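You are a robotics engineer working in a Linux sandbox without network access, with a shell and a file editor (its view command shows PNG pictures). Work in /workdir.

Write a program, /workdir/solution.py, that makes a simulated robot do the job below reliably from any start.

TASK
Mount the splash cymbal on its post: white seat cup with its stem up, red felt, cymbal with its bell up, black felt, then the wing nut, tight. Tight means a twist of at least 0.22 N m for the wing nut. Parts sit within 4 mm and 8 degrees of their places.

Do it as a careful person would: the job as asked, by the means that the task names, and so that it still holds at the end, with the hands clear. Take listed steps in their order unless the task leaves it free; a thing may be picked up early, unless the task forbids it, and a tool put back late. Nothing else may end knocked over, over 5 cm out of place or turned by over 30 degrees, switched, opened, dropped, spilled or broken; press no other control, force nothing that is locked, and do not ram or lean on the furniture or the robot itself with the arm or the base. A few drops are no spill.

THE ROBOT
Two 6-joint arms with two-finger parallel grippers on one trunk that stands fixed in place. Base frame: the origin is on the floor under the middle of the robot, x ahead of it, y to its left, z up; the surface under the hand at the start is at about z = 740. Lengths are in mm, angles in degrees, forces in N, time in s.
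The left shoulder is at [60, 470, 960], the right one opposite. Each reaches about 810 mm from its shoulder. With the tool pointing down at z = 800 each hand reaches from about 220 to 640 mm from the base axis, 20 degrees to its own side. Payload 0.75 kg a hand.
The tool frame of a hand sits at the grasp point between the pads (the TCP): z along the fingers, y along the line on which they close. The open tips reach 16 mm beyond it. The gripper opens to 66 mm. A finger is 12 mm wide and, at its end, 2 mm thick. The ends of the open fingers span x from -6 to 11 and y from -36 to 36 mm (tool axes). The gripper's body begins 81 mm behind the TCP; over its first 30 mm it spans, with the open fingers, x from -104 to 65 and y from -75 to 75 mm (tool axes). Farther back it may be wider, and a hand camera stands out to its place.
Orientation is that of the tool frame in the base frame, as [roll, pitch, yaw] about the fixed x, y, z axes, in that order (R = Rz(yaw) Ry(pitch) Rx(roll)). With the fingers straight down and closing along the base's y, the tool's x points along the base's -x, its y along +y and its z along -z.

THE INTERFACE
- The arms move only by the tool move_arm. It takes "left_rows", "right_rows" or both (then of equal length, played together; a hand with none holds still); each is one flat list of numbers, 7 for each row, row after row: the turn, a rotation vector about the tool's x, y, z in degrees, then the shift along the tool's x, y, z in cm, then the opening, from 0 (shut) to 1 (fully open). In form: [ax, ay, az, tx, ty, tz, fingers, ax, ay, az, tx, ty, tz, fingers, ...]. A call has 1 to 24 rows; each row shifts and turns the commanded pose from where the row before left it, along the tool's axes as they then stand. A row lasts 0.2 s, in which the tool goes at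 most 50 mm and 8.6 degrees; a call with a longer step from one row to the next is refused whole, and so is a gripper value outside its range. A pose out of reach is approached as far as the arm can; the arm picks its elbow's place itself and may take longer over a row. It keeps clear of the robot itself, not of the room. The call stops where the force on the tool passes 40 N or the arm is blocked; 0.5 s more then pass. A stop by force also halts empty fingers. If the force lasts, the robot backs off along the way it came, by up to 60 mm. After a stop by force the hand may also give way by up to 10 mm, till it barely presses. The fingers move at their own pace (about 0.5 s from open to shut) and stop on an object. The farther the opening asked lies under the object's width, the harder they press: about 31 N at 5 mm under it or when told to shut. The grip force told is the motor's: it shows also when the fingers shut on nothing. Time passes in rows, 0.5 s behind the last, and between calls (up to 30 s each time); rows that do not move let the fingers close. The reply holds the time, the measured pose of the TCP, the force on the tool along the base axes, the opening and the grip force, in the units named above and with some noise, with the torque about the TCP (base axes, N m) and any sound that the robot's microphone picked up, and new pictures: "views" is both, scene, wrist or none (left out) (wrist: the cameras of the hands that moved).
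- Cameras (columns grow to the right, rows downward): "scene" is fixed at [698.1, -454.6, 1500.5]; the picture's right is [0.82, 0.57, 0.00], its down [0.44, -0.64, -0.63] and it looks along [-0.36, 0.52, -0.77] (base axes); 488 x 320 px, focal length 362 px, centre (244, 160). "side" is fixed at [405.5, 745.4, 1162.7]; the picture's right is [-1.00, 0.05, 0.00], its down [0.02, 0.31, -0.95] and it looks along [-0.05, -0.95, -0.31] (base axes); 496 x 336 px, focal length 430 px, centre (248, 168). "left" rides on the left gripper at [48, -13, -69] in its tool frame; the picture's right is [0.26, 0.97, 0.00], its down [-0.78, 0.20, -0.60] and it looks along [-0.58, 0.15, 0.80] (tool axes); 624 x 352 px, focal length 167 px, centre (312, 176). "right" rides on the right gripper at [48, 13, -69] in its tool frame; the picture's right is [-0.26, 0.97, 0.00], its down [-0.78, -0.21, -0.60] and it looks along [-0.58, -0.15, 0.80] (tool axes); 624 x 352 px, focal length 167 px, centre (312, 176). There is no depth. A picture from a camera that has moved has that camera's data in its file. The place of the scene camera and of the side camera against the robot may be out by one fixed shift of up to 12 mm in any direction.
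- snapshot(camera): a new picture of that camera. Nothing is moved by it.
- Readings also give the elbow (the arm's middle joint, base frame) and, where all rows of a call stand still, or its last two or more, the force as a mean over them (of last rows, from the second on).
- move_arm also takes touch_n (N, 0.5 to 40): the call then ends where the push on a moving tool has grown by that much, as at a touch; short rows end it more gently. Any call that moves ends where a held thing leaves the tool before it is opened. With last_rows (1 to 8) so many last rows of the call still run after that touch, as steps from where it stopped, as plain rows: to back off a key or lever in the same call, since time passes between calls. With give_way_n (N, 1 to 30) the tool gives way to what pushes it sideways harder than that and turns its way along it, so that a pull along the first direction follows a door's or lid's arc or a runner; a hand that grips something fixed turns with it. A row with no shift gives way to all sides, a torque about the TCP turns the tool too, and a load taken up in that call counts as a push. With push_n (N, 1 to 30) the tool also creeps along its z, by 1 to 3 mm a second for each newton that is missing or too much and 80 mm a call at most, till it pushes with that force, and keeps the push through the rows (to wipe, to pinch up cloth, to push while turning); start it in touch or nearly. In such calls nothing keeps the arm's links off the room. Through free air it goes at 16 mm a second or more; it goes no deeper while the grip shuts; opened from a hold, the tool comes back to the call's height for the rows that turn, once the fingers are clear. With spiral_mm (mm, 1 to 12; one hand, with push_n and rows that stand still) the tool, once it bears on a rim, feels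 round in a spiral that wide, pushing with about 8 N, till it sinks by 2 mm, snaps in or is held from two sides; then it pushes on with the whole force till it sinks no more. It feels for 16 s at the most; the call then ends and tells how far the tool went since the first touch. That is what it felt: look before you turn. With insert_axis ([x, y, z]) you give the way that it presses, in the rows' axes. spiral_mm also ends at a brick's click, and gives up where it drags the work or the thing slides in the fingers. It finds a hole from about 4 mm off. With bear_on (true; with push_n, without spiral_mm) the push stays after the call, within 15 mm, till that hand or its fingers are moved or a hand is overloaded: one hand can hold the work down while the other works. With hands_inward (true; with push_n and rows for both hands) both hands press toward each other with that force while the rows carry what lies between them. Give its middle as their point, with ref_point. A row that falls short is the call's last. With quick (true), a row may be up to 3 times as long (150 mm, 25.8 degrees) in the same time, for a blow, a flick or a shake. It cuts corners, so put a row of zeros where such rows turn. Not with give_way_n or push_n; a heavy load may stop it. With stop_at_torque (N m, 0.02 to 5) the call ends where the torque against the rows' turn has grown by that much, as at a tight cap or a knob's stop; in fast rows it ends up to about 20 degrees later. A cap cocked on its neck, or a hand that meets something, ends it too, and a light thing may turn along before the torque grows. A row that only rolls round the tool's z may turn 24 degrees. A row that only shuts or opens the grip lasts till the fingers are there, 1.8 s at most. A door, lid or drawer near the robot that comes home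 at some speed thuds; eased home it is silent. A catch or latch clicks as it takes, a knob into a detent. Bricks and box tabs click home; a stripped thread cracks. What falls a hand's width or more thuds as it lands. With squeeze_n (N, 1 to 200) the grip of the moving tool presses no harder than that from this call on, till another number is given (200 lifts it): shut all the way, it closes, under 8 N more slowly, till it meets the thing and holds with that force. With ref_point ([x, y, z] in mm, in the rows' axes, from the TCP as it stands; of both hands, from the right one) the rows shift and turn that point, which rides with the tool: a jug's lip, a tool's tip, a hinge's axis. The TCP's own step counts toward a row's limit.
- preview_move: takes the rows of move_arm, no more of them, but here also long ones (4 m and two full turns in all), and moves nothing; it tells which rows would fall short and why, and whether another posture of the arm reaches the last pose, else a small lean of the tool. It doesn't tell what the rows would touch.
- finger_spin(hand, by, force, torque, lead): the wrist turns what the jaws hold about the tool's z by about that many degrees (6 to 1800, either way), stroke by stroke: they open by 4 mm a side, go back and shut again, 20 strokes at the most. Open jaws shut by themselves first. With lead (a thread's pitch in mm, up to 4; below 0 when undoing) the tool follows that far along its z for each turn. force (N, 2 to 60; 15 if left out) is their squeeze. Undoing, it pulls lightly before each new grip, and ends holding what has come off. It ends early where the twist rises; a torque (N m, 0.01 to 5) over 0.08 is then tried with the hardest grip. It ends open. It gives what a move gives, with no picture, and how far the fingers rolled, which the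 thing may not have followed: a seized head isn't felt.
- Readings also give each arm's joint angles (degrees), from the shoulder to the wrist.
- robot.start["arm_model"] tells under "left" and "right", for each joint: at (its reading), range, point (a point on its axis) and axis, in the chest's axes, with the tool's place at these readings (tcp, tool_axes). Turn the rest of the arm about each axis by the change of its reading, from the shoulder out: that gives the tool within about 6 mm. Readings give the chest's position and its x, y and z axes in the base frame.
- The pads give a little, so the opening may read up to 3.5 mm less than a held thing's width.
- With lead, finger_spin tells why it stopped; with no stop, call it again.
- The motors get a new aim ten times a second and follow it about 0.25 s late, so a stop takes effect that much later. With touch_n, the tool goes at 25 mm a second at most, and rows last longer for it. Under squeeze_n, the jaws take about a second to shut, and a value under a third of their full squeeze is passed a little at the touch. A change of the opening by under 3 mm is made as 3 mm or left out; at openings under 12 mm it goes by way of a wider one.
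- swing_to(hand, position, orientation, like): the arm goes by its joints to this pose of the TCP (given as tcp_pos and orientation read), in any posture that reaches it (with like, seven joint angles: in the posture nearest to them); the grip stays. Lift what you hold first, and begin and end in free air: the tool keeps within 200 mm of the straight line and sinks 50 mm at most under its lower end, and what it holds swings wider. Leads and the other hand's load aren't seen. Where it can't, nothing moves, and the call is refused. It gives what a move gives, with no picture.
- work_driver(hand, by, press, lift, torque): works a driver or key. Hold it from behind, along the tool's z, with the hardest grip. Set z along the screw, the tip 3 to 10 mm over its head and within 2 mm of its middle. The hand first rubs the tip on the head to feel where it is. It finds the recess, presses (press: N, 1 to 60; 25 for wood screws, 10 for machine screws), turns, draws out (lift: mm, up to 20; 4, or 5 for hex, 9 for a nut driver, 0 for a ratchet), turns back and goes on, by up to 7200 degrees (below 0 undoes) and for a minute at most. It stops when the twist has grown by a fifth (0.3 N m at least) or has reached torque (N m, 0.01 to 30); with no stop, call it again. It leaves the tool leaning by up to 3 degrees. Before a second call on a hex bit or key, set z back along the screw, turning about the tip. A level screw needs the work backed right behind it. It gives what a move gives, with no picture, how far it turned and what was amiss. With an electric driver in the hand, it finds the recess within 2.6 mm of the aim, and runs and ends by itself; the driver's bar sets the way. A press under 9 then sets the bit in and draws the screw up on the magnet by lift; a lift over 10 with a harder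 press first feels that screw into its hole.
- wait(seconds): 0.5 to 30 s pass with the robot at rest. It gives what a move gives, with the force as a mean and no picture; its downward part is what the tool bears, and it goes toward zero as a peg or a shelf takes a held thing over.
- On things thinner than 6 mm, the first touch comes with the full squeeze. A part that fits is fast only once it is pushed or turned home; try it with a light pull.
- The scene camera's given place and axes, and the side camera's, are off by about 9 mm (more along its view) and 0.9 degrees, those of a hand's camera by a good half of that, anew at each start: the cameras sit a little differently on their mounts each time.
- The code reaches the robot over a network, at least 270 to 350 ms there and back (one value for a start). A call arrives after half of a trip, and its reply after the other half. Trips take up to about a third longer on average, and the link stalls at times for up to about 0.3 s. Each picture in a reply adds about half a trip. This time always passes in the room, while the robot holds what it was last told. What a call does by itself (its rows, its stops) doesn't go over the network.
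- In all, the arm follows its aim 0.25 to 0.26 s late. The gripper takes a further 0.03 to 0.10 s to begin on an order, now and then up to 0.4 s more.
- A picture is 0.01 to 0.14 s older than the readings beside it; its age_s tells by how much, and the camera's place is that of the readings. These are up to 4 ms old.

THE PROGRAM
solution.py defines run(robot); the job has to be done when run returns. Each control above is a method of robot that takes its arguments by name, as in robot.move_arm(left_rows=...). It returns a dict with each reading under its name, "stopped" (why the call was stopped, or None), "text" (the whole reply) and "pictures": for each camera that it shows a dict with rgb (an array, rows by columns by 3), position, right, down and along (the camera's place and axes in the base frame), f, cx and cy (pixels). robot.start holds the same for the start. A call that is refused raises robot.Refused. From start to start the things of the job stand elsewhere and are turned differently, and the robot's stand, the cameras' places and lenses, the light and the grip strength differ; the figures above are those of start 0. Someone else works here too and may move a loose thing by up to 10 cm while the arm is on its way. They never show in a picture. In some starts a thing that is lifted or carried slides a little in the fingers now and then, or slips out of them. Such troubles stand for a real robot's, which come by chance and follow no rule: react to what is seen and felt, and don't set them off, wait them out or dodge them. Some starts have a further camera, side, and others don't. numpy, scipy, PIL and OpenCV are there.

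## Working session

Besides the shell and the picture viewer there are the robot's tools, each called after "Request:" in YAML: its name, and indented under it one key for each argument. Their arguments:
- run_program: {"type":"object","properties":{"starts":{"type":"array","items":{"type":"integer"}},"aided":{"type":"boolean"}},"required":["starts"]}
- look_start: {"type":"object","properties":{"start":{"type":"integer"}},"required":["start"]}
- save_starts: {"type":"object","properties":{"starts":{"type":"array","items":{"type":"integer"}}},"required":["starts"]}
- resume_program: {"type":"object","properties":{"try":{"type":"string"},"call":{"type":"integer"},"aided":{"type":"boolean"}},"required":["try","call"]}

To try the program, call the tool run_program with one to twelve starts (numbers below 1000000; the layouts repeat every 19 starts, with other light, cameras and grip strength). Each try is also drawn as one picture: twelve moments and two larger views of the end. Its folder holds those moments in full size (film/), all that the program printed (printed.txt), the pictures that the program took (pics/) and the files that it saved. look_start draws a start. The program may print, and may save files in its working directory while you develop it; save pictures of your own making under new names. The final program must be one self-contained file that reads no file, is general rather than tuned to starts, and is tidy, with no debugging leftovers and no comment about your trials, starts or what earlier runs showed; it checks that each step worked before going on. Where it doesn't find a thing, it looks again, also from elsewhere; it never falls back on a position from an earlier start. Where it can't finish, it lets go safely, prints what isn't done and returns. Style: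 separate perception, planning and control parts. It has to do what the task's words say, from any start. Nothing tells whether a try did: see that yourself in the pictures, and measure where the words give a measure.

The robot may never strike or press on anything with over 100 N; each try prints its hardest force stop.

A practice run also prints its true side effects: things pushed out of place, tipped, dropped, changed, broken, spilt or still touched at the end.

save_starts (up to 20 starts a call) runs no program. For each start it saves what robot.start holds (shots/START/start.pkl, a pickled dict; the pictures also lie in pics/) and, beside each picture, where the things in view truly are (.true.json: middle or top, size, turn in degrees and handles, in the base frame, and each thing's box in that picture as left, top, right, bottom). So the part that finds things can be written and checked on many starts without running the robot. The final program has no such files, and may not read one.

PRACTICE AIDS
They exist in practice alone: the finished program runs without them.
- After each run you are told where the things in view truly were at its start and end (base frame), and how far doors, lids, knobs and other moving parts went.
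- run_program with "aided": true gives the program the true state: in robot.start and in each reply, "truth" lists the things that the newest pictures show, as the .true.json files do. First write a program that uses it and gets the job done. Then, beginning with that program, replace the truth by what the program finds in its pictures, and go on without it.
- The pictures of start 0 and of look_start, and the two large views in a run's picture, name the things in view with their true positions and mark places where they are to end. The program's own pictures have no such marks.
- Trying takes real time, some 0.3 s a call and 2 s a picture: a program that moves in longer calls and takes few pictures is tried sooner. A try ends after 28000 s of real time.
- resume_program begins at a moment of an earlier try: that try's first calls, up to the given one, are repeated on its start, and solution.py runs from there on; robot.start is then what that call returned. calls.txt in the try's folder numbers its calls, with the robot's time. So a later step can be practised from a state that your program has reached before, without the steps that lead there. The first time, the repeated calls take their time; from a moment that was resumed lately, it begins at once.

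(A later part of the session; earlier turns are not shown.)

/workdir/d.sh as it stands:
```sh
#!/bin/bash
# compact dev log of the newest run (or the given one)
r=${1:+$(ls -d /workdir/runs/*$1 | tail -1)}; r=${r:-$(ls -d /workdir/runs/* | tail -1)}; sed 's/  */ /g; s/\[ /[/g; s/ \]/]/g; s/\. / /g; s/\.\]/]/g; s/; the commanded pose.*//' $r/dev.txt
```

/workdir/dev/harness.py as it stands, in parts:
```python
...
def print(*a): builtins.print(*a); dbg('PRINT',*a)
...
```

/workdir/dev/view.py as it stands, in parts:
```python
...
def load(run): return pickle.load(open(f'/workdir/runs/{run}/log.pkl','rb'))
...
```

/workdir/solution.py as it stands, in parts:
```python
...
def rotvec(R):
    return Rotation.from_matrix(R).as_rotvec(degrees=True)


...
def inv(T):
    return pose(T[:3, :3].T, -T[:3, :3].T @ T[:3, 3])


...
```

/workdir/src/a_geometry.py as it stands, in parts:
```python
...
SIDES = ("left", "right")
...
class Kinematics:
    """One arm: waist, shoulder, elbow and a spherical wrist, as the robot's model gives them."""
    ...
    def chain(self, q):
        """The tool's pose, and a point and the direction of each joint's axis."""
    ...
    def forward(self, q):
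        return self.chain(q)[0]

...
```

```bash
cd /workdir; cat src/e_job.py
```

```text
class Cell:
    """Both arms with what is known of the room: travelling, looking and searching."""

    PARKING = (320, 450, 1090)
    # For the left hand, and mirrored for the right: its place, its tilt, and the way its camera faces.
    SURVEY = [(360, 300, 1050, 5, 25), (400, 130, 1050, 15, -5), (400, 90, 1042, 8, 95),
              (470, 140, 1045, 10, -20), (400, 90, 1042, 8, -100), (335, -20, 1042, 17, -25)]
    SEARCH = [(x, y) for y in (0, -150, 150, -300, 300) for x in (400, 550)]

    def __init__(self, robot):
        chest = np.round(robot.start["chest position"], -1)
        self.world = World({side: Kinematics(robot.start["arm_model"][side], chest) for side in SIDES})
        self.arms = {side: Arm(robot, side, self.world) for side in SIDES}
        self.height_map = HeightMap()
        self.parked = {}
        for side, mirror in zip(SIDES, (1, -1)):
            T = pose(hand_axes(0), np.multiply(self.PARKING, [1, mirror, 1]))
            self.parked[side] = min(self.world.kinematics[side].postures(T), key=lambda q: abs(q[3]))

    def room(self, *without):
        """The room with the idle arm parked."""
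        return Room(self.world, self.height_map, self.world.things(without), self.parked)

    def room_now(self, *without):
        return Room(self.world, self.height_map, self.world.things(without),
                    {side: arm.q for side, arm in self.arms.items()})

    def other(self, arm):
        return self.arms[SIDES[arm.side == "left"]]

    # ---- travelling

    def _swing(self, arm, goal, extras=()):
        for q in self.room_now().furnished(list(extras)).route(arm.side, arm.q, goal, arm.opening):
            arm.swing(q)

    def park(self, arm, extras=()):
        if abs(arm.q - self.parked[arm.side]).max() > 6:
            self._swing(arm, self.parked[arm.side], extras)

    def travel(self, arm, path, extras=()):
        """Bring a hand to the start of a path. The other arm makes way, unless it holds the extras."""
        if not extras:
            self.park(self.other(arm))
        self._swing(arm, self.room().posture(arm.side, path), extras)

    def rise(self, arm, height=165):
        """Lift the finger tips to this height over the table."""
        lift = TABLE + height - apply(arm.pose, TIP)[2]
        if lift > 5:
            arm.line(self.room().raised(arm.side, arm.pose, lift), 14)

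    # ---- looking

    def look(self, arm, hidden_by=()):
        """A view, learnt from, and for each landmark in it whether it is there."""
        view = arm.photograph()
        for shape, T in hidden_by:
            view.cover(apply(T, shape.corners), 6)
        return view, self.world.observe(view)

    def look_at(self, target, distance, sides=SIDES, used=None):
        """A view of the target from a pose other than the used ones, to which it is added."""
        used = [] if used is None else used
        mounts = {side: arm.mount for side, arm in self.arms.items()}
        side, T = self.room().viewpoint(sides, mounts, target, distance, (25, 35, 45, 55), used)
        used.append(T)
        self.travel(self.arms[side], [T])
        self.arms[side].grip(FULL_OPENING)
        return self.look(self.arms[side])[0]

    def survey(self):
        """Look over the whole table: find the things, the free room, and the errors of the arms."""
        world, views = self.world, []
        for side, mirror in zip(SIDES, (1, -1)):
            for x, y, z, tilt, facing in self.SURVEY:
                point = np.array([x, y * mirror, z])
                heading = heading_of(point - world.kinematics[side].shoulder)
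                self.travel(self.arms[side], [pose(hand_axes(heading, tilt, heading - facing * mirror), point)])
                views.append(self.arms[side].photograph())
        anywhere = np.array(list(product(range(250, 700, 6), range(-500, 500, 6))), float)
        for name in (POST, CYMBAL, RED, BLACK, CUP):
            world.find(name, views, anywhere)
        for view in views:
            world.observe(view)
        self.height_map.carve([world.aim(view) for view in views], world.things())
        world.find(NUT, views, self.height_map.table_places())
        self.height_map.carve([], world.things())

    def inspect(self, name, sides=SIDES):
        """Look at a thing from near and note how it lies; forget it if it is not there."""
        world, shape = self.world, SHAPES[name]
        middle = apply(world.place(name), shape.middle)
        view = self.look_at(middle, 130 + 1.8 * shape.radius, sides)
        if not world.recognise(name, view, [shift([*middle[:2], 0]) @ T for T in attitudes(name, True)], 16):
            world.forget(name)
        return name in world.attitudes

    def locate(self, name, near=None):
        """Make sure of where a thing is: by its known place, round the place near, or all over the table."""
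        world, used = self.world, []
        places = self.height_map.table_places()
        for target in [near] * (0 if near is None else 3) + self.SEARCH + [None]:
            if name in world.attitudes:
                places = places[norm(places - apply(world.place(name), SHAPES[name].middle)[:2]) > 20]
                if self.inspect(name):
                    return self.height_map.carve([], world.things())
            if target is not None:
                view = self.look_at(np.r_[target[:2], TABLE], 230 + 1.5 * SHAPES[name].radius, used=used)
                world.find(name, [view], places, fallen=True)
        raise Deadlock(f"the {name} was not found")

    def confirm(self, name, arm):
        """Look at a thing that the hand is about to take; a setback if it has gone."""
        view, there = self.look(arm)
        if not self.world.is_landmark(name):
            place = self.world.place(name)
            middle = apply(place, SHAPES[name].middle)
            poses = [turn_about(middle, Z * angle) @ place for angle in range(-12, 13, 4)]
            there[name] = self.world.recognise(name, view, poses, 7)
        if not there.get(name, True):
            raise Setback(f"the {name} is no longer where it was")


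# ======================================================================================
# The job
# ======================================================================================

@dataclass
class Load:
    """A part in a hand: its pose in the tool frame, and the hand's pose where it was taken."""
    name: str
    arm: Arm
    grasp: Grasp
    held: np.ndarray
    home: np.ndarray

    @property
    def pose(self):
        return self.arm.pose @ self.held

    @property
    def gripped(self):
        return self.arm.opening > 0.6 * self.grasp.width


class Job(Cell):
    ATTEMPTS = 8

    def __init__(self, robot):
        super().__init__(robot)
        self.load = None
        self.reserved = []
        self.last_at = {}
        self.tight = False

    def run(self):
        self.survey()
        for name in (POST, *PARTS):
            if name not in self.world.attitudes or name == NUT:
                self.locate(name)
        self.world.tie(REST, CYMBAL, shift(Z * TABLE), 1.0)
        for name in (NUT, BLACK):
            self.persist(name, self.make_ready)
        for name in PARTS:
            self.persist(name, self.mount_cymbal if name == CYMBAL else self.mount)
        self.tighten()

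    def unfinished(self):
        return [f"{name} not mounted" for name in PARTS if name not in self.world.on_post] + \
            ["wing nut not tight"] * (not self.tight)

    def persist(self, name, step):
        """Repeat a step on a part until it says that it is done, finding the part anew after setbacks."""
        for _ in range(self.ATTEMPTS):
            try:
                if name not in self.world.attitudes:
                    self.locate(name, self.last_at.get(name))
                self.last_at[name] = self.world.place(name)[:3, 3]
                if step(name):
                    return
            except Setback as setback:
                print(f"{name}: {setback}; trying again")
                self.world.forget(name)
                self.let_go()
        raise Deadlock(f"the {name} could not be handled")

    def let_go(self):
        """Put back whatever is held, and lift the hands clear."""
        load, self.load = self.load, None
        if load and load.gripped:
            self.rise(load.arm)
            self.lower(load.arm, shift(2 * Z) @ load.home)
            load.arm.grip(load.grasp.opening)
        elif load:
            self.last_at[load.name] = load.pose[:3, 3]
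        for arm in self.arms.values():
            self.rise(arm)
            arm.grip(FULL_OPENING)

    # ---- the small parts

    def seat(self, name, height=None):
        return shift([*self.world.place(POST)[:2, 3], TABLE + (SEATS[name] if height is None else height)])

    def stack_under(self, name):
        return [(SHAPES[POST], self.world.place(POST))] + \
            [(SHAPES[under], self.seat(under)) for under in PARTS[:PARTS.index(name)]]

    def plan(self, name):
        at_post = self.room(POST, *PARTS[:PARTS.index(name) + 1])
        at_last = at_post.furnished(self.stack_under(name) + self.reserved)
        move = plan_part(name, self.world.place(name), self.seat(name), self.room(name), at_last, at_post)
        if move.cost > HOPELESS:
            raise Deadlock(f"the {name} lies where no hand can take it")
        return move

    def make_ready(self, name):
        """Bring a part a move nearer to standing where it can be taken for mounting; True if it does."""
        move = self.plan(name)
        if not move.mounts:
            self.put_down(self.take(name, move), move.goal)
        return move.mounts

    def mount(self, name):
        move = self.plan(name)
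        (self.put_on if move.mounts else self.put_down)(self.take(name, move), move.goal)
        return name in self.world.on_post

    def take(self, name, move):
        world, room, grasp = self.world, self.room(), move.grasp
        arm, spin = self.arms[grasp.side], inv(world.place(name)) @ move.start
        hand = lambda height: room.raised(arm.side, world.place(name) @ spin @ grasp.hand, height)
        self.travel(arm, [hand(height) for height in (150, 45, 0)])
        arm.grip(grasp.opening)
        self.confirm(name, arm)
        for height, pace in ((50, 12), (15, 6)):
            arm.line(hand(height), pace)
            self.confirm(name, arm)
        if not arm.line(hand(0), 4, free=False) or gap(hand(0), arm.pose)[5] > 5:
            raise Setback("the fingers did not get down")
        home, held = arm.pose, inv(arm.pose) @ world.place(name) @ spin
        held[1, 3] = inv(grasp.hand)[1, 3]
        arm.grip(0, squeeze_n=4 if name in FELTS else 200)
        if abs(arm.opening - grasp.width) > 7:
            arm.grip(grasp.opening)
            raise Setback("the grip missed")
        world.forget(name)
        self.load = Load(name, arm, grasp, held, home)
        arm.line(room.raised(arm.side, home, 40), 10)
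        self.see_load()
        self.rise(arm)
        return self.load

    def see_load(self):
        """Measure how the part sits in the fingers; a setback if it is gone."""
        load = self.load
        shape = shape_in_hand(load.name, load.arm.opening)
        view = self.look(load.arm, [(shape, load.pose)])[0]
        T, share = fit_in_hand(view, shape, load.pose, self.world.things())
        if not load.gripped:
            raise Setback("it slipped out of the fingers")
        if share > 0.4:
            load.held = inv(load.arm.pose) @ T

    def lower(self, arm, goal):
        """Bring a hand down to a goal on the table."""
        path = [self.room().raised(arm.side, goal, height) for height in (150, 20, 0)]
        self.travel(arm, path)
        arm.line(path[1])
        arm.line(goal, 3, free=False)

    def put_down(self, load, goal):
        self.lower(load.arm, shift(0.5 * Z) @ goal @ inv(load.held))
        if not load.gripped:
            raise Setback("it slipped out of the fingers")
        load.arm.grip(load.grasp.opening)
        self.load = None
        self.last_at[load.name] = goal[:3, 3]
        self.world.put(load.name, pose(p=[*apply(goal, SHAPES[load.name].middle)[:2], TABLE]), 5)
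        self.rise(load.arm)
        self.inspect(load.name)

    def put_on(self, load, goal):
        """Thread the part onto the rod, lower it to its seat, let go and see that it sits there."""
        name, arm, spin = load.name, load.arm, pose(goal[:3, :3])
        over = lambda height, aside=(0, 0, 0): shift(aside) @ self.seat(name, height) @ spin @ inv(load.held)
        height = lambda: load.pose[2, 3] - TABLE
        self.travel(arm, [over(152), over(SEATS[name])])
        entered = 107 if name in FELTS else 113
        for aside in [(0, 0, 0), (0, 0, 0), *ring(2.5, 0, 4)]:
            arm.line(over(132), 6)
            self.see_load()
            arm.line(over(122, aside), 3)
            arm.line(over(entered, aside), 2.5, free=False)
            if name == NUT or name == CUP and height() > entered + 2.5:
                arm.seek(5, 4)
            self.see_load()
            if height() < entered + 2.5 and norm(gap(load.pose, self.seat(name))[3:5]) < 3.5:
                break
        else:
            raise Setback("it would not go onto the rod")
        for stop in () if name == NUT else (98, SEATS[name] + 1):
            arm.line(over(stop), 3, free=False)
            if name == CUP and height() > stop + 2.5:
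                arm.seek(5, 4)
        arm.grip(load.grasp.opening)
        self.load, self.last_at[name] = None, goal[:3, 3]
        self.rise(arm, 150)
        self.check_seat(name, arm, load.pose)

    def check_seat(self, name, arm, expected):
        view = self.look(arm, [])[0]
        match = find_on_post(name, view, self.seat(name), self.world.things())
        if not match or match.score < 0.6 * RECOGNISED[name]:
            raise Setback("it is not on the post")
        self.world.stack(name, match.pose if name == NUT else self.seat(name))

    # ---- the cymbal

    def plan_cymbal(self, *ignored):
        rest = [(SHAPES[REST], self.world.place(REST))]
        return plan_cymbal(self.world.place(CYMBAL), self.seat(CYMBAL)[:3, 3],
                           self.room(POST, REST, *PARTS[:3], *ignored), self.stack_under(CYMBAL), rest)

    def mount_cymbal(self, name):
        world, grip = self.world, self.plan_cymbal()
        arm = self.arms[grip.side]
        if not self.inspect(name, [grip.side]):
            return False
        world.tie(REST, CYMBAL, shift(Z * TABLE), 1.0)
        self.pinch(arm, grip)
        self.hang(arm, grip)
        return True

    def pinch(self, arm, grip):
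        """Take the cymbal off its rest and carry it over the post."""
        world, post = self.world, self.seat(CYMBAL)[:3, 3]
        approach = lambda: grip.approach(world.place(CYMBAL))
        self.travel(arm, grip.whole_way(world.place(CYMBAL), post))
        arm.grip(grip.OPENING)
        for stage, pace in ((1, 12), (2, 5)):
            self.confirm(CYMBAL, arm)
            arm.line(approach()[stage], pace)
        self.look(arm)
        arm.line(approach()[3], 5, free=False)
        place = world.place(CYMBAL)
        world.forget(CYMBAL)
        arm.grip(0, squeeze_n=8)
        arm.line(grip.hand(place[:3, 3], grip.taking, grip.DEPTH, 68, 8), 3, free=False)
        arm.grip(0, squeeze_n=200)
        carry = grip.carry(place, post)
        arm.line(carry[0], 6)
        arm.line(carry[-1], 14)

    def hang(self, arm, grip):
        """Lower the cymbal onto the post under the eye of the other hand's camera."""
        world, watcher, shape = self.world, self.other(arm), SHAPES[CYMBAL]
        held = grip.held()
        extras = [(shape, arm.pose @ held)]
        room = self.room_now().furnished(extras)
        T = room.viewpoint([watcher.side], {watcher.side: watcher.mount}, self.seat(CYMBAL, 85)[:3, 3], 260, (42, 50, 58))[1]
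        self.travel(watcher, [T], extras)
        R = arm.pose[:3, :3]
        over = lambda height: hand_at(self.seat(CYMBAL, height)[:3, 3], R, apply(held, HOLE))

        def see():
            view = self.look(watcher, [(shape, arm.pose @ held)])[0]
            T, share = fit_cymbal(view, arm.pose @ held, [(finger_shape(arm.opening), arm.pose)] + world.things())
            if share < 0.4:
                raise Setback("it is not in the fingers")
            return inv(arm.pose) @ T

        held = see()
        arm.line(over(132), 6)
        held = see()
        arm.line(over(122), 3)
        for height in (108, 100, 94):
            arm.line(over(height), 3, free=False)
            held = see()
        arm.grip(grip.RELEASE)
        for T in grip.release(self.seat(CYMBAL)[:3, 3])[2:]:
            arm.line(T, 6)
        view = self.look(watcher, [(shape, self.seat(CYMBAL))])[0]
        T, share = fit_cymbal(view, self.seat(CYMBAL), world.things())
        if share < 0.4 or norm(apply(T, HOLE) - apply(self.seat(CYMBAL), HOLE)) > 6:
            raise Deadlock("the cymbal does not sit on its felt")
        world.stack(CYMBAL, self.seat(CYMBAL) if angle_between(T[:3, 2], Z) < 2.5 else T)
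        self.park(watcher)

    # ---- the nut

    def see_nut(self, arm, wings):
        """The heading of the nut's wings, looked for near the given one, and the middle of its underside."""
        view = self.look(arm)[0]
        match = find_on_post(NUT, view, self.seat(NUT), self.world.things([NUT]))
        if not match or match.score < 0.2:
            raise Setback("the nut is not on the rod")
        self.world.stack(NUT, match.pose)
        return wings + wrap(heading_of(match.pose[:3, 0]) - wings, 180), self.world.place(NUT)[:3, 3]

    def tighten(self):
        nut = self.world.place(NUT)[:3, 3]
        orbit = plan_orbit(nut, self.room(NUT, POST, CUP, RED, BLACK))
        arm = self.arms[orbit.side]
        self.travel(arm, [shift(45 * Z) @ orbit.hand(nut, orbit.middle, False), *orbit.sweep(nut)])
        arm.grip(FULL_OPENING)
        wings, nut = self.see_nut(arm, 0)
        arm.line(orbit.hand(nut, orbit.middle, True), 6)
        heading, end, stalls = orbit.middle, orbit.middle - orbit.span, 0
        for _ in range(60):
            start, by_wings = orbit.next_stroke(wings)
            arm.follow(orbit.arc(nut, heading, start, by_wings, 8))
            arm.grip(0, squeeze_n=200)
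            pace = 6 if nut[2] > TABLE + SEATS[NUT] + 3 else 3
            if not arm.follow(orbit.arc(nut, start, end, by_wings, pace), free=False, stop_at_torque=0.5):
                arm.relax()
            arm.grip(FULL_OPENING)
            heading = orbit.middle + wrap(heading_of(arm.pose[:3, 1]) - 90 - orbit.middle)
            before, (wings, nut) = wings, self.see_nut(arm, wings + (heading - start) / 2)
            stalls = stalls + 1 if before - wings < 8 else 0
            if stalls == 2:
                self.tight = True
                return
        raise Deadlock("the nut does not get tight")


def run(robot):
    job = Job(robot)
    try:
        job.run()
    except (Deadlock, Setback, robot.Refused) as problem:
        print(f"Stopped: {problem}. Not done: {', '.join(job.unfinished())}.")
    job.let_go()
    for arm in job.arms.values():
        job.park(arm)
```

```bash
cd /workdir; ./d.sh _start0 | grep -E "PLAN|PRINT|REFUSED|END|route" | cut -c1-260; echo; ./d.sh _start5 | grep -E "PLAN|PRINT|REFUSED|END|route" | cut -c1-260; ls runs/026_start0; grep -n -i refus runs/026_start0/calls.txt | head
```

```text
#26 route 3
#31 PLAN wing nut right 22 w13 t36 h7 at [627.3 -128.1] -> (array([370 , -167.5]), 'lie') t36 h165 post [510.8 -50.6]
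#52 PLAN wing nut right 7 w45.5 t26 h78 at [368.5 -166.4] -> (array([384.3, -253]), 'up') t54 h-70 post [510.5 -50.1]
#65 REFUSED swing_to it found no way there; nothing moved
#65 REFUSED swing_to it found no way there; nothing moved
#66 REFUSED swing_to it found no way there; nothing moved
#66 PRINT wing nut: a swing was refused; trying again
#80 PLAN wing nut right 7 w45.5 t42 h77 at [368.6 -165.6] -> (array([372.1, -179.6]), 'up') t38 h-170 post [509.8 -50.2]
#81 route 3
#95 route 3
#96 REFUSED swing_to it found no way there; nothing moved
#96 REFUSED swing_to it found no way there; nothing moved
#96 REFUSED swing_to it found no way there; nothing moved
#96 PRINT wing nut: a swing was refused; trying again
#103 route 3
#112 PLAN wing nut right 6 w45.5 t38 h80 at [370.7 -163.4] -> (array([326.1, -1.9]), 'up') t42 h120 post [509.8 -50.1]
#113 route 3
#127 REFUSED swing_to it found no way there; nothing moved
#127 REFUSED swing_to it found no way there; nothing moved
#128 REFUSED swing_to it found no way there; nothing moved
#128 PRINT wing nut: a swing was refused; trying again
#135 route 3
#144 PLAN wing nut right 6 w45.5 t38 h83 at [371.8 -161.7] -> (array([384.6, -252.9]), 'up') t42 h-80 post [509.8 -49.8]
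#145 route 3
#159 REFUSED swing_to it found no way there; nothing moved
#159 REFUSED swing_to it found no way there; nothing moved
#160 REFUSED swing_to it found no way there; nothing moved
#160 PRINT wing nut: a swing was refused; trying again
#167 route 3
#176 PLAN wing nut right 6 w45.5 t38 h82 at [371.1 -161.6] -> (array([384.6, -252.9]), 'up') t42 h-80 post [509.7 -49.9]
#177 route 3
#191 REFUSED swing_to it found no way there; nothing moved
#191 REFUSED swing_to it found no way there; nothing moved
#192 REFUSED swing_to it found no way there; nothing moved
#192 PRINT wing nut: a swing was refused; trying again
#199 route 3
#208 PLAN wing nut right 6 w45.5 t38 h83 at [373 -160.5] -> (array([384.6, -252.9]), 'up') t42 h-80 post [509.6 -50.1]
#209 route 3
#223 REFUSED swing_to it found no way there; nothing moved
#223 REFUSED swing_to it found no way there; nothing moved
#224 REFUSED swing_to it found no way there; nothing moved
#224 PRINT wing nut: a swing was refused; trying again
#231 route 3
#240 PLAN wing nut right 6 w45.5 t38 h84 at [373.4 -159.4] -> (array([372.2, -180]), 'up') t42 h180 post [509.6 -50.3]
#262 PRINT Stopped: the wing nut could not be handled Not done: seat cup not mounted, red felt not mounted, cymbal not mounted, black felt not mounted, wing nut not mounted, wing nut not tight.
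#266 END t 495.9

#30 PLAN wing nut left 16 w13 t18 h-52 at [568.5 173] -> (array([385 , 12.5]), 'lie') t18 h0 post [559.4 101.6]
#35 PRINT wing nut: the wing nut is no longer where it was; trying again
#44 PLAN wing nut left 16 w13 t18 h-51 at [577.1 226] -> (array([385 , 12.5]), 'lie') t18 h0 post [559.3 101.5]
#64 PLAN wing nut right 6 w45.5 t26 h89 at [383.4 13.4] -> (array([384.6, -2.1]), 'up') t54 h80 post [559.4 101.5]
#77 REFUSED swing_to it found no way there; nothing moved
#87 PLAN wing nut left 0 w20 t16 h-11 at [384.7 -6.6] -> post t16 h-10 post [559.2 101.5]
#87 PLAN black felt left 0 w33 t22 h10 at [446.1 44.7] -> post t22 h0 post [559.2 101.5]
#87 PLAN seat cup left 0 w37 t16 h-10 at [455.7 168.7] -> post t16 h-10 post [559.2 101.5]
#112 PLAN red felt left 4 w33 t39 h-50 at [535.9 -53.9] -> post t39 h0 post [558.7 101.5]
#112 route 3
#137 PLAN RimGrip(side='left', roll=90, taking=-45, placing=-45, cost=np.float64(2.825121985136675))
#140 route 3
#171 PLAN black felt left 0 w33 t15 h10 at [445.3 44.7] -> post t15 h-40 post [558.3 101.5]
#171 route 3
#196 PLAN wing nut left 0 w20 t16 h-11 at [384.7 -6.6] -> post t16 h-10 post [558.3 101.6]
#219 PLAN Orbit(side='left', tilt=32, middle=np.float64(-26.490916016154593), span=46)
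#219 route 3
#403 END t 831.7
calls.txt
dev.txt
film
film.png
log.pkl
pics
printed.txt
solution.py
```

```bash
cd /workdir; ./d.sh _start2 | grep -E "PLAN|PRINT|REFUSED|END|find|recog" | cut -c1-260; cat dev/pl.py; cat dev/ld.py; cat dev/view.py
```

```text
#26 find post [516.4 -53.4 742.4] y0 t0 
#26 find cymbal [370.2 146.7 793.7] y-0 t0 true [383 144 794] y-109 t0 z44
#26 find red felt [395.8 -313.2 746] y-0 t0 true [390 -314 746] y42 t0 z0
#26 find black felt [408.3 -115.4 746] y-0 t0 true [423 -121 746] y49 t0 z0
#26 find seat cup [388.5 -28 756] y0 t0 true [382 -41 756] y104 t0 z0
#26 find wing nut [569.3 -516.6 750.5] y-114 t90 true [608 -98 750] y-62 t90 z0
#29 recognise wing nut [0.32, 0.4] [551.5 -521.3 750.5] y172 t90 true [608 -98 750] y-62 t90 z0
#29 PLAN wing nut right 55 w45.5 t0 h84 at [549.8 -533.7] -> (array([367.8, -167.7]), 'lie') t0 h92 post [511.6 -48.5]
#32 recognise wing nut [0.17] False true [608 -98 750] y-62 t90 z0
#32 PRINT wing nut: the wing nut is no longer where it was; trying again
#38 find wing nut [552.6 -523.7 750.5] y180 t90 true [608 -98 750] y-62 t90 z0
#41 recognise wing nut [0.36, 0.43] [552.9 -522.6 750.5] y178 t90 true [608 -98 750] y-62 t90 z0
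#41 PLAN wing nut right 49 w45.5 t0 h-123 at [552.4 -535.1] -> (array([336.7, 4.3]), 'lie') t0 h27 post [511.7 -48.1]
#44 recognise wing nut [0.19] False true [608 -98 750] y-62 t90 z0
#44 PRINT wing nut: the wing nut is no longer where it was; trying again
#50 find wing nut [552.3 -527.9 750.5] y-169 t90 true [608 -98 750] y-62 t90 z0
#53 recognise wing nut [0.22, 0.37] [541.9 -521.1 750.5] y121 t90 true [608 -98 750] y-62 t90 z0
#53 PLAN wing nut right 330 w13 t0 h-20 at [531.1 -527.5] -> (array([336.7, 4.3]), 'lie') t0 h27 post [511.9 -48]
#53 PRINT Stopped: the wing nut lies where no hand can take it Not done: seat cup not mounted, red felt not mounted, cymbal not mounted, black felt not mounted, wing nut not mounted, wing nut not tight.
#59 END t 102.8
from ld import *
import time,sys
def world(s):
    w=pickle.load(open(f'/tmp/w{s}.pkl','rb'))
    K={k:Kinematics(w['model'][k],np.array([0,0,960.])) for k in SIDES}; W=World(K); W.state,W.covariance,W.attitudes=w['state'],w['cov'],w['att']
    M=HeightMap(); M.heights=w['heights']; M.carve([],W.things())
    park={k:min(K[k].postures(pose(hand_axes(0),[330,380*sg,1080])),key=lambda q:abs(q[3])) for k,sg in zip(SIDES,(1,-1))}
    return W,M,park,w['mounts']
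def desc(m):
    T=m.start@m.grasp.hand; G=m.goal@m.grasp.hand
    return f"{m.grasp.side[0]} {m.cost:.0f} t{angle_between(T[:3,2],-Z):.0f}"+('' if m.mounts else f" w{m.grasp.width:.0f}>{m.goal[:2,3].round().astype(int)}{'up' if upright(m.goal) else 'lie'}")
if __name__=='__main__':
  for s in eval(sys.argv[1]):
    W,M,park,mounts=world(s); t0=time.time(); out=[]
    if RED not in W.attitudes: W.put(RED,shift([430,-250,TABLE]),1)
    if s==50: W.put(NUT,shift([554,239,0])@attitudes(NUT,0)[3],1)
    P=W.place(POST); seat={n:shift([*P[:2,3],TABLE+SEATS[n]]) for n in PARTS}
    for n in (NUT,BLACK,RED,CUP):
        before=PARTS[:PARTS.index(n)]
        for k in range(3):
            now=Room(W,M,W.things([n]),park); atp=Room(W,M,W.things([n,POST,*before]),park); last=atp.furnished([(SHAPES[POST],P)]+[(SHAPES[b],seat[b]) for b in before])
            m=plan_part(n,W.place(n),seat[n],now,last,atp); out.append(f'{n[:3]} '+desc(m))
            if m.mounts: break
            W.put(n,m.goal if not upright(m.goal) else shift([*m.goal[:2,3],TABLE])@turn(Z*heading_of(m.goal[:3,0])),1)
    for n in (CUP,RED): W.stack(n,seat[n])
    g=plan_cymbal(W.place(CYMBAL),P[:3,3],Room(W,M,W.things([CYMBAL,REST,POST,*W.on_post]),park),[(SHAPES[n],W.place(n)) for n in (POST,CUP,RED)],[(SHAPES[REST],W.place(REST))]); out.append(f'cym {g.side[0]} {g.cost:.0f} r{g.roll} {g.taking}>{g.placing}')
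    print(s%19,' | '.join(o for o in out if o[:3] in('cym','sea')),f'{time.time()-t0:.0f}s',flush=True)
import glob,pickle
for _f in sorted(glob.glob('/workdir/src/[a-e]*.py')): exec(compile(open(_f).read(),_f,'exec'))
from view import load,label,crop
from view import grid as montage
np.set_printoptions(precision=2,suppress=True,linewidth=220)
TN={'seat cup':CUP,'red cymbal felt':RED,'black cymbal felt':BLACK,'splash cymbal':CYMBAL,'wing nut':NUT}
POSTS={0:(510,-50),1:(510,100),2:(510,-50),3:(510,-50),4:(510,-50),5:(560,100),6:(510,-50),7:(510,-50),8:(510,100),9:(510,-50),10:(510,50),11:(560,0),12:(489,256),13:(510,50),14:(510,-50),15:(510,50),16:(510,0),17:(510,50),18:(510,50)}
def readpose(r,s): return pose(Rotation.from_euler('xyz',r[s+'_orientation'],degrees=True).as_matrix(),r[s+'_tcp_pos'])
def u8(pic,g=1): return (255*(np.clip(pic.rgb,0,255)/255)**g).astype(np.uint8)
def dots(im,uv,c,half,k,col=(0,255,255)):
    hw,hh=(half,half) if np.isscalar(half) else half
    for u in np.reshape(uv,(-1,2)):
        if abs(u).max()<2000: cv2.circle(im,(int(round(((u[0]-c[0]+hw+.5)*k-.5)*4)),int(round(((u[1]-c[1]+hh+.5)*k-.5)*4))),4,col,-1,cv2.LINE_AA,2)
    return im
import pickle,cv2,numpy as np,sys
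def load(run): return pickle.load(open(f'/workdir/runs/{run}/log.pkl','rb'))
def grid(ims,cols,name='v/a.png',scale=1):
    ims=[cv2.resize(i,None,fx=scale,fy=scale,interpolation=cv2.INTER_CUBIC if scale>=1 else cv2.INTER_AREA) if scale!=1 else i for i in ims]
    h=max(i.shape[0] for i in ims); w=max(i.shape[1] for i in ims)
    ims=[np.pad(i,((0,h-i.shape[0]),(0,w-i.shape[1]),(0,0))) for i in ims]
    while len(ims)%cols: ims.append(ims[0]*0)
    cv2.imwrite('/workdir/'+name,np.vstack([np.hstack(ims[i:i+cols]) for i in range(0,len(ims),cols)])[:,:,::-1])
def label(im,t,s=0.6):
    im=np.ascontiguousarray(im).copy(); cv2.putText(im,str(t),(4,18),0,s,(0,0,0),3);cv2.putText(im,str(t),(4,18),0,s,(255,255,0),1); return im
def proj(p,X):
    X=np.asarray(X,float)-p['position']; d=X@p['along']
    return np.stack([p['cx']+p['f']*(X@p['right'])/d,p['cy']+p['f']*(X@p['down'])/d],-1)
def crop(im,c,half,k):
    hw,hh=(half,half) if np.isscalar(half) else half
    M=np.array([[k,0,k*(hw-c[0]+.5)-.5],[0,k,k*(hh-c[1]+.5)-.5]],float)
    return cv2.warpAffine(im,M,(int(2*hw*k),int(2*hh*k)),flags=cv2.INTER_CUBIC)
```

```bash
cd /workdir; export OMP_NUM_THREADS=1; cat > dev/sw.py <<'E'
from ld import *
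import sys
for run in ('026_start0','026_start5','026_start10'):
    L=load(run); print(run)
    q={}
    for i,(name,k,r) in enumerate(L['calls']):
        if name=='swing_to':
            s=k['hand']; like=np.array(k['like'])[[0,1,3,4,5,6]]
            if s in q and abs(like-q[s]).max()>90: print(i+1,s[0],q[s].round(),'->',like.round(),'dt',round(r['t']-t,1))
        for s in SIDES:
            if f'{s}_joint angles' in r: q[s]=np.array(r[f'{s}_joint angles'])[[0,1,3,4,5,6]]
        t=r.get('t',0)
E
cd dev; python sw.py; sed -n 62,70p ../runs/026_start0/calls.txt | cut -c1-300
```

```text
026_start0
6 l [45. 14. 76.  0. 76. 40.] -> [ 48.  26.  57.  -0.  89. 143.] dt 8.7
8 l [ 48.  26.  58.  -0.  89. 143.] -> [39. 28. 52.  0. 88. 19.] dt 11.8
19 r [45. 14. 75.  0. 76. 40.] -> [ 48.  26.  56.  -0.  89. 143.] dt 26.2
21 r [ 48.  26.  58.  -0.  88. 143.] -> [39. 28. 52. -0. 89. 19.] dt 29.4
44 r [ 37.  42.  60. -23.  49.  44.] -> [  31.   28.   83.   26.   93. -136.] dt 3.6
49 r [  32.   30.   81.   25.   96. -135.] -> [  4. -21. 103.  -0.  95.   5.] dt 3.1
54 r [  4. -20. 103.  -0.  95.   4.] -> [  33.    2.  123. -152.  -42.  -62.] dt 4.1
74 r [  34.    0.  122. -153.  -42.  -57.] -> [  4. -20. 102.   0.  95.   5.] dt 5.2
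83 r [  4. -22.  96.   0. 105.   4.] -> [  27.   -9.  131. -128.  -42.   98.] dt 4.5
105 r [  27.  -11.  130. -130.  -42.  102.] -> [  4. -23.  95.   0. 105.   5.] dt 3.9
115 r [  4. -21.  96.  -0. 105.   5.] -> [  28.   -8.  127. -136.  -45.  103.] dt 4.4
137 r [  27.  -10.  127. -137.  -46.  104.] -> [  4. -23.  95.  -0. 105.   4.] dt 4.3
147 r [  4. -21.  96.  -0. 105.   4.] -> [  26.   -6.  127. -135.  -48.  -82.] dt 4.5
169 r [  26.   -9.  126. -137.  -48.  -78.] -> [  4. -23.  95.   0. 105.   5.] dt 4.5
179 r [  4. -21.  96.   0. 105.   4.] -> [  26.   -6.  127. -135.  -48.  -82.] dt 4.2
201 r [  27.   -8.  126. -136.  -47.  -78.] -> [  4. -23.  95.   0. 105.   5.] dt 4.1
211 r [  4. -21.  96.   0. 105.   5.] -> [  26.   -6.  126. -135.  -48.  -82.] dt 4.2
233 r [  26.   -8.  126. -135.  -48.  -81.] -> [  4. -23.  95.   0. 105.   5.] dt 4.1
254 r [ 27.   5. 123.  51.  41.  90.] -> [  32.   36.   71.   24.  108. -144.] dt 4.7
259 r [  32.   37.   72.   24.  106. -144.] -> [  4. -21. 103.  -0.  95.   5.] dt 3.2
026_start5
6 l [45. 14. 76.  0. 76. 40.] -> [ 48.  26.  57.   0.  89. 143.] dt 9.2
8 l [ 48.  26.  57.   0.  89. 143.] -> [39. 28. 52. -0. 89. 19.] dt 12.6
19 r [45. 14. 76. -0. 76. 40.] -> [ 48.  26.  56.   0.  89. 143.] dt 27.9
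21 r [ 48.  26.  58.   0.  89. 143.] -> [39. 28. 52. -0. 89. 18.] dt 31.1
57 l [ 22.  32.  72.  12.  60. -32.] -> [ 60.  34.  67. -14.  70.  64.] dt 2.4
66 r [  4. -21. 104.   0.  95.   4.] -> [ 48.  27.  84.  23.  50. 126.] dt 2.7
78 r [ 49.  27.  82.  20.  51. 131.] -> [46. 21. 95. 57. 41.  9.] dt 3.1
79 r [46. 23. 95. 56. 41.  9.] -> [  44.   19.  108.   93.   31. -114.] dt 2.6
84 r [  44.   22.  108.   95.   32. -115.] -> [  4. -21. 103.  -0.  96.   5.] dt 3.2
88 l [ 59.  43.  66. -10.  66.  66.] -> [  40.   15.   97.   -8.   50. -142.] dt 166.4
114 l [  39.   39.   53.   -6.   72. -148.] -> [47. 35. 60.  5. 42. -2.] dt 2.9
142 l [ 20. -20.  90.  -2.  96.  22.] -> [ -43.  -43.  144. -108.  -81.  -10.] dt 4.7
173 l [ 27.  16. 134. -18. -63. -78.] -> [ 52.  31.  65. -11.  77.  68.] dt 3.8
197 l [36. 48. 45.  4. 71. -4.] -> [  60.   32.   69.  -11.   66. -124.] dt 360.6
221 l [  39.   36.   58.   -8.   67. -146.] -> [38. 25. 73. -7. 47. 19.] dt 3.2
026_start10
6 l [45. 14. 76.  0. 76. 40.] -> [ 48.  26.  57.  -0.  89. 143.] dt 8.7
8 l [ 48.  26.  57.  -0.  89. 143.] -> [39. 28. 52.  0. 89. 19.] dt 12.0
19 r [45. 14. 75.  0. 76. 40.] -> [ 48.  26.  57.  -0.  89. 143.] dt 26.9
21 r [ 48.  26.  57.  -0.  89. 143.] -> [39. 28. 52.  0. 89. 19.] dt 30.1
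32 r [  4. -20. 104.  -0.  95.   4.] -> [44. 28. 83. 30. 63. 97.] dt 2.3
44 r [44. 28. 82. 29. 65. 99.] -> [  47.   16.  111.   83.   37. -109.] dt 4.4
49 r [  46.   19.  110.   84.   37. -110.] -> [  4. -21. 103.  -0.  95.   5.] dt 3.0
104 l [ 41.  -4. 112. -10.  65.  44.] -> [-12.   6. 150.  93.  68. -66.] dt 187.5
133 l [ 17.  37. 108. 118.  74. -60.] -> [  4. -21. 103.  -0.  96.   5.] dt 3.5
170 l [ 68.  32.  73. -22.  72.  77.] -> [ 40.  45.  50.   8.  66. -23.] dt 2.4
62 113.9 s move_arm
63 115.9 s move_arm
64 116.2 s snapshot
65 119.2 s move_arm
66 121.8 s swing_to
67 124.1 s swing_to
68 127.4 s move_arm
69 129.7 s move_arm
70 130.9 s move_arm
```

```bash
cd /workdir; export OMP_NUM_THREADS=1; cat > dev/sw.py <<'E'
from ld import *
L=load('026_start0')
K={k:Kinematics(L['model'][k],np.array([0,0,960.])) for k in SIDES}; k=K['right']
for n in (65,66,94,95,96,127,128,159,160):
    name,kw,r=L['calls'][n-1]
    q=np.array(r['right_joint angles'])[[0,1,3,4,5,6]]
    T,pts,_=k.chain(q)
    print(n,name,q.round(),T[:3,3].round(),'z',T[:3,2],'wrist',pts[4].round(),'elbow',pts[2].round())
print(k.wrist_in_tool,k.upper,k.fore)
for a,b in ((65,66),(127,128),(159,160)):
    qa,qb=[np.array(L['calls'][n-1][2]['right_joint angles'])[[0,1,3,4,5,6]] for n in (a,b)]
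    for s in (0,1,1.5,2,2.5,3,3.5,4):
        q=qa+s*(qb-qa); T,pts,_=k.chain(q); print('  ',s,q.round(),T[:3,3].round(),'z',T[:3,2],'wrist',pts[4].round())
E
cd dev; python sw.py
```

```text
65 move_arm [  34.    2.  121. -152.  -42.  -58.] [ 344. -206.  918.] z [ 0.08  0.43 -0.9 ] wrist [ 328. -292. 1097.] elbow [ 117. -432. 1258.]
66 swing_to [  39.    8.  114. -125.   -9.   -9.] [ 439. -128.  968.] z [ 0.53  0.6  -0.61] wrist [ 334. -247. 1089.] elbow [ 137. -407. 1249.]Traceback (most recent call last):
  File "/workdir/dev/sw.py", line 6, in <module>
    q=np.array(r['right_joint angles'])[[0,1,3,4,5,6]]
               ~^^^^^^^^^^^^^^^^^^^^^^
KeyError: 'right_joint angles'
```

```bash
cd /workdir/dev; export OMP_NUM_THREADS=1; sed -i 's/for n in (65,66,94,95,96,/for n in (65,66,95,96,/' sw.py; python sw.py
```

```text
65 move_arm [  34.    2.  121. -152.  -42.  -58.] [ 344. -206.  918.] z [ 0.08  0.43 -0.9 ] wrist [ 328. -292. 1097.] elbow [ 117. -432. 1258.]
66 swing_to [  39.    8.  114. -125.   -9.   -9.] [ 439. -128.  968.] z [ 0.53  0.6  -0.61] wrist [ 334. -247. 1089.] elbow [ 137. -407. 1249.]
95 move_arm [  28.    1.  129. -117.  -34.   87.] [ 352. -199.  921.] z [ 0.17  0.66 -0.73] wrist [ 318. -331. 1066.] elbow [ 116. -440. 1259.]
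96 swing_to [  27.  -10.  129. -128.  -41.  100.] [ 334. -214.  973.] z [ 0.17  0.67 -0.72] wrist [ 300. -348. 1118.] elbow [  67. -466. 1266.]
127 move_arm [  29.    2.  125. -128.  -37.   96.] [ 353. -197.  921.] z [ 0.12  0.61 -0.78] wrist [ 328. -319. 1077.] elbow [ 120. -436. 1258.]
128 swing_to [ 33.   9. 116. -85. -12.  94.] [ 472. -157.  967.] z [ 0.58  0.61 -0.54] wrist [ 356. -279. 1076.] elbow [ 149. -412. 1247.]
159 move_arm [  27.    3.  125. -128.  -41.  -88.] [ 351. -205.  914.] z [ 0.07  0.61 -0.79] wrist [ 336. -327. 1071.] elbow [ 127. -435. 1256.]
160 swing_to [  33.    8.  117. -104.   -8.  -31.] [ 468. -172.  956.] z [ 0.59  0.54 -0.6 ] wrist [ 350. -280. 1075.] elbow [ 145. -414. 1248.]
[  -0.02    0.02 -199.71] 305.84008893537805 300.00644993066396
   0 [  34.    2.  121. -152.  -42.  -58.] [ 344. -206.  918.] z [ 0.08  0.43 -0.9 ] wrist [ 328. -292. 1097.]
   1 [  39.    8.  114. -125.   -9.   -9.] [ 439. -128.  968.] z [ 0.53  0.6  -0.61] wrist [ 334. -247. 1089.]
   1.5 [  42.   11.  111. -112.    7.   16.] [ 479. -126.  987.] z [ 0.72  0.49 -0.49] wrist [ 335. -224. 1084.]
   2 [ 45.  14. 108. -98.  24.  41.] [ 504. -144.  991.] z [ 0.85  0.28 -0.43] wrist [ 333. -201. 1078.]
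   2.5 [ 47.  17. 105. -85.  40.  65.] [ 508. -174.  981.] z [ 0.89  0.02 -0.45] wrist [ 330. -177. 1071.]
   3 [ 50.  20. 102. -72.  57.  90.] [ 488. -206.  961.] z [ 0.82 -0.26 -0.51] wrist [ 325. -153. 1064.]
   3.5 [ 53.  23.  99. -58.  73. 114.] [ 444. -232.  940.] z [ 0.63 -0.51 -0.58] wrist [ 317. -130. 1056.]
   4 [ 56.  26.  96. -45.  90. 139.] [ 382. -248.  926.] z [ 0.37 -0.7  -0.61] wrist [ 308. -107. 1047.]
   0 [  29.    2.  125. -128.  -37.   96.] [ 353. -197.  921.] z [ 0.12  0.61 -0.78] wrist [ 328. -319. 1077.]
   1 [ 33.   9. 116. -85. -12.  94.] [ 472. -157.  967.] z [ 0.58  0.61 -0.54] wrist [ 356. -279. 1076.]
   1.5 [ 34.  13. 111. -63.   1.  93.] [ 507. -167.  961.] z [ 0.69  0.45 -0.56] wrist [ 368. -258. 1073.]
   2 [ 36.  16. 106. -41.  14.  92.] [ 514. -177.  936.] z [ 0.68  0.3  -0.67] wrist [ 379. -237. 1070.]
   2.5 [ 38.  20. 101. -19.  27.  91.] [ 491. -171.  901.] z [ 0.52  0.22 -0.83] wrist [ 388. -215. 1066.]
   3 [40. 24. 96.  3. 39. 90.] [ 445. -143.  874.] z [ 0.25  0.25 -0.94] wrist [ 395. -193. 1061.]
   3.5 [41. 27. 91. 25. 52. 89.] [386. -95. 870.] z [-0.08  0.38 -0.92] wrist [ 401. -171. 1055.]
   4 [43. 31. 87. 47. 65. 88.] [328. -39. 899.] z [-0.39  0.55 -0.74] wrist [ 405. -148. 1047.]
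   0 [  27.    3.  125. -128.  -41.  -88.] [ 351. -205.  914.] z [ 0.07  0.61 -0.79] wrist [ 336. -327. 1071.]
   1 [  33.    8.  117. -104.   -8.  -31.] [ 468. -172.  956.] z [ 0.59  0.54 -0.6 ] wrist [ 350. -280. 1075.]
   1.5 [ 36.  11. 113. -91.   9.  -2.] [ 504. -184.  967.] z [ 0.75  0.36 -0.55] wrist [ 354. -256. 1076.]
   2 [ 39.  13. 109. -79.  25.  27.] [ 520. -205.  966.] z [ 0.82  0.13 -0.55] wrist [ 356. -231. 1077.]
   2.5 [ 42.  16. 105. -66.  42.  55.] [ 511. -229.  955.] z [ 0.78 -0.12 -0.61] wrist [ 355. -205. 1077.]
   3 [ 45.  19. 101. -54.  58.  84.] [ 480. -247.  938.] z [ 0.63 -0.34 -0.69] wrist [ 353. -179. 1077.]
   3.5 [ 48.  21.  97. -42.  75. 113.] [ 428. -256.  924.] z [ 0.4  -0.51 -0.76] wrist [ 348. -153. 1076.]
   4 [ 51.  24.  93. -29.  91. 142.] [ 364. -254.  922.] z [ 0.12 -0.63 -0.77] wrist [ 341. -128. 1075.]
```

```bash
cd /workdir; cat src/a_geometry.py > solution.py; cat >> solution.py <<'E'
import pickle
def run(robot):
    L=pickle.load(open('/workdir/runs/026_start0/log.pkl','rb')) if 0 else None
    import json
    model=json.loads(MODEL)
    k=Kinematics(model,np.array([0,0,960.]))
    qa=np.array([34,2,121,-152,-42,-58.]); qb=np.array([39,8,114,-125,-9,-9.])
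    def sw(q,like=True):
        T=k.forward(q)
        try:
            r=robot.swing_to(hand='right',position=T[:3,3].tolist(),orientation=Rotation.from_matrix(T[:3,:3]).as_euler('xyz',degrees=True).tolist(),**({'like':np.insert(q,2,0).tolist()} if like else {}))
            print(q.round(),like,'ok',np.round(r['right_joint angles']),r['right_opening'],r['stopped']); return True
        except robot.Refused as e: print(q.round(),like,'REFUSED',e); return False
    for s in (1.2,1.5,2,2.5,3,4):
        q=qa+s*(qb-qa)
        if sw(q) or sw(q,False): sw(qb)
    sw(qa)
    for q in ([34,2,121,-152,42,-58],[34,2,121,-60,-42,-58],[34,2,121,-152,-42,139],[45,0,108,-98,24,41],[45,14,108,-98,24,-58],[45,14,108,-98,24,130],[45,14,108,-98,60,41]):
        if sw(np.array(q,float)): sw(qa)
E
python - <<'E'
import pickle,json
L=pickle.load(open('/workdir/runs/026_start0/log.pkl','rb'))
open('/workdir/solution.py','a').write('MODEL=%r\n'%json.dumps(L['model']['right'],default=lambda a:a.tolist()))
E
```

```text
(no output)
```

Request:
resume_program:
  try: "026_start0"
  call: 66

```text
start 0: the program ran to its end; ended at 139 s after 21 calls; force stops 0; side effects: sp nut is still touched; picture: runs/027_start0/film.png
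truly, at the start (base frame, mm): seat cup middle [368.0, -63.0, 756.0], turned -102.0 degrees; red cymbal felt middle [554.0, -228.0, 746.0], turned -51.0 degrees; splash cymbal middle [466.0, 162.0, 794.0], turned -100.0 degrees; black cymbal felt middle [462.0, -162.0, 746.0], turned 18.0 degrees; wing nut middle [621.0, -116.0, 750.0], turned -157.0 degrees; cymbal rest middle [466.0, 162.0, 775.0], turned -100.0 degrees
truly, at the end (base frame, mm): seat cup middle [368.0, -63.0, 756.0], turned -102.0 degrees; red cymbal felt middle [554.0, -228.0, 746.0], turned -51.0 degrees; splash cymbal middle [466.0, 162.0, 794.0], turned -100.0 degrees; black cymbal felt middle [462.0, -162.0, 746.0], turned 18.0 degrees; wing nut middle [348.0, -187.0, 894.0], turned -13.0 degrees; brass base plate middle [450.0, -465.0, 761.0], turned -90.0 degrees; pickup cover middle [555.0, -465.0, 748.0], turned -93.0 degrees; cymbal rest middle [466.0, 162.0, 775.0], turned -100.0 degrees; pickup leaflet middle [724.0, -380.0, 873.0], turned -90.0 degrees
[  40.    9.  113. -120.   -2.    1.] True ok [  40.    9.    0.  114. -123.   -3.    3.] 45.7 None
[  39.    8.  114. -125.   -9.   -9.] True ok [  39.    9.    0.  114. -126.   -9.   -8.] 45.7 None
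[  42.   11.  110. -112.    8.   16.] True ok [  41.   11.    0.  112. -114.    7.   17.] 45.7 None
[  39.    8.  114. -125.   -9.   -9.] True ok [  39.   10.    0.  114. -125.   -9.   -9.] 45.7 None
[ 44.  14. 107. -98.  24.  40.] True REFUSED it found no way there; nothing moved
[ 44.  14. 107. -98.  24.  40.] False REFUSED it found no way there; nothing moved
[ 46.  17. 104. -84.  40.  64.] True REFUSED it found no way there; nothing moved
[ 46.  17. 104. -84.  40.  64.] False REFUSED it found no way there; nothing moved
[ 49.  20. 100. -71.  57.  89.] True REFUSED it found no way there; nothing moved
[ 49.  20. 100. -71.  57.  89.] False REFUSED it found no way there; nothing moved
[ 54.  26.  93. -44.  90. 138.] True REFUSED it found no way there; nothing moved
[ 54.  26.  93. -44.  90. 138.] False REFUSED it found no way there; nothing moved
[  34.    2.  121. -152.  -42.  -58.] True ok [  34.    4.    0.  121. -152.  -42.  -58.] 45.7 None
[  34.    2.  121. -152.   42.  -58.] True REFUSED it found no way there; nothing moved
[ 34.   2. 121. -60. -42. -58.] True ok [ 34.   4.   0. 121. -60. -42. -58.] 45.7 None
[  34.    2.  121. -152.  -42.  -58.] True ok [  34.    4.    0.  121. -152.  -42.  -57.] 45.7 None
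[  34.    2.  121. -152.  -42.  139.] True REFUSED it found no way there; nothing moved
[ 45.   0. 108. -98.  24.  41.] True REFUSED it found no way there; nothing moved
[ 45.  14. 108. -98.  24. -58.] True REFUSED it found no way there; nothing moved
[ 45.  14. 108. -98.  24. 130.] True REFUSED it found no way there; nothing moved
[ 45.  14. 108. -98.  60.  41.] True REFUSED it found no way there; nothing moved
```

```bash
cd /workdir; python - <<'E'
s=open('solution.py').read()
a=s.index('    for s in (1.2'); b=s.index('MODEL=')
s=s[:a]+'''    for s in (1.5,1.6,1.7,1.8,1.9,2,2.2,2.4,2.6,2.8,3,3.5,4):
        q=qa+s*(qb-qa)
        if not sw(q):
            T=k.forward(q); C=k.forward(last); d=inv(C)@T
            print(robot.preview_move(right_rows=[*rotvec(d[:3,:3]),*(d[:3,3]/10),0])['text']); break
        last=q
    sw(qb); sw(qa)
    for r in (30,60,90,120,150,170):
        if sw(qa+[0,0,0,0,0,r]): sw(qa)
    robot.move_arm(right_rows=[0,0,0,0,0,0,1],views='none')
    sw(qb)
    for s in (2,3,4):
        if sw(qa+s*(qb-qa)): sw(qb)
    sw(qa); sw(qa+[0,0,0,0,0,197])
'''+s[b:]
open('solution.py','w').write(s)
E
```

```text
(no output)
```

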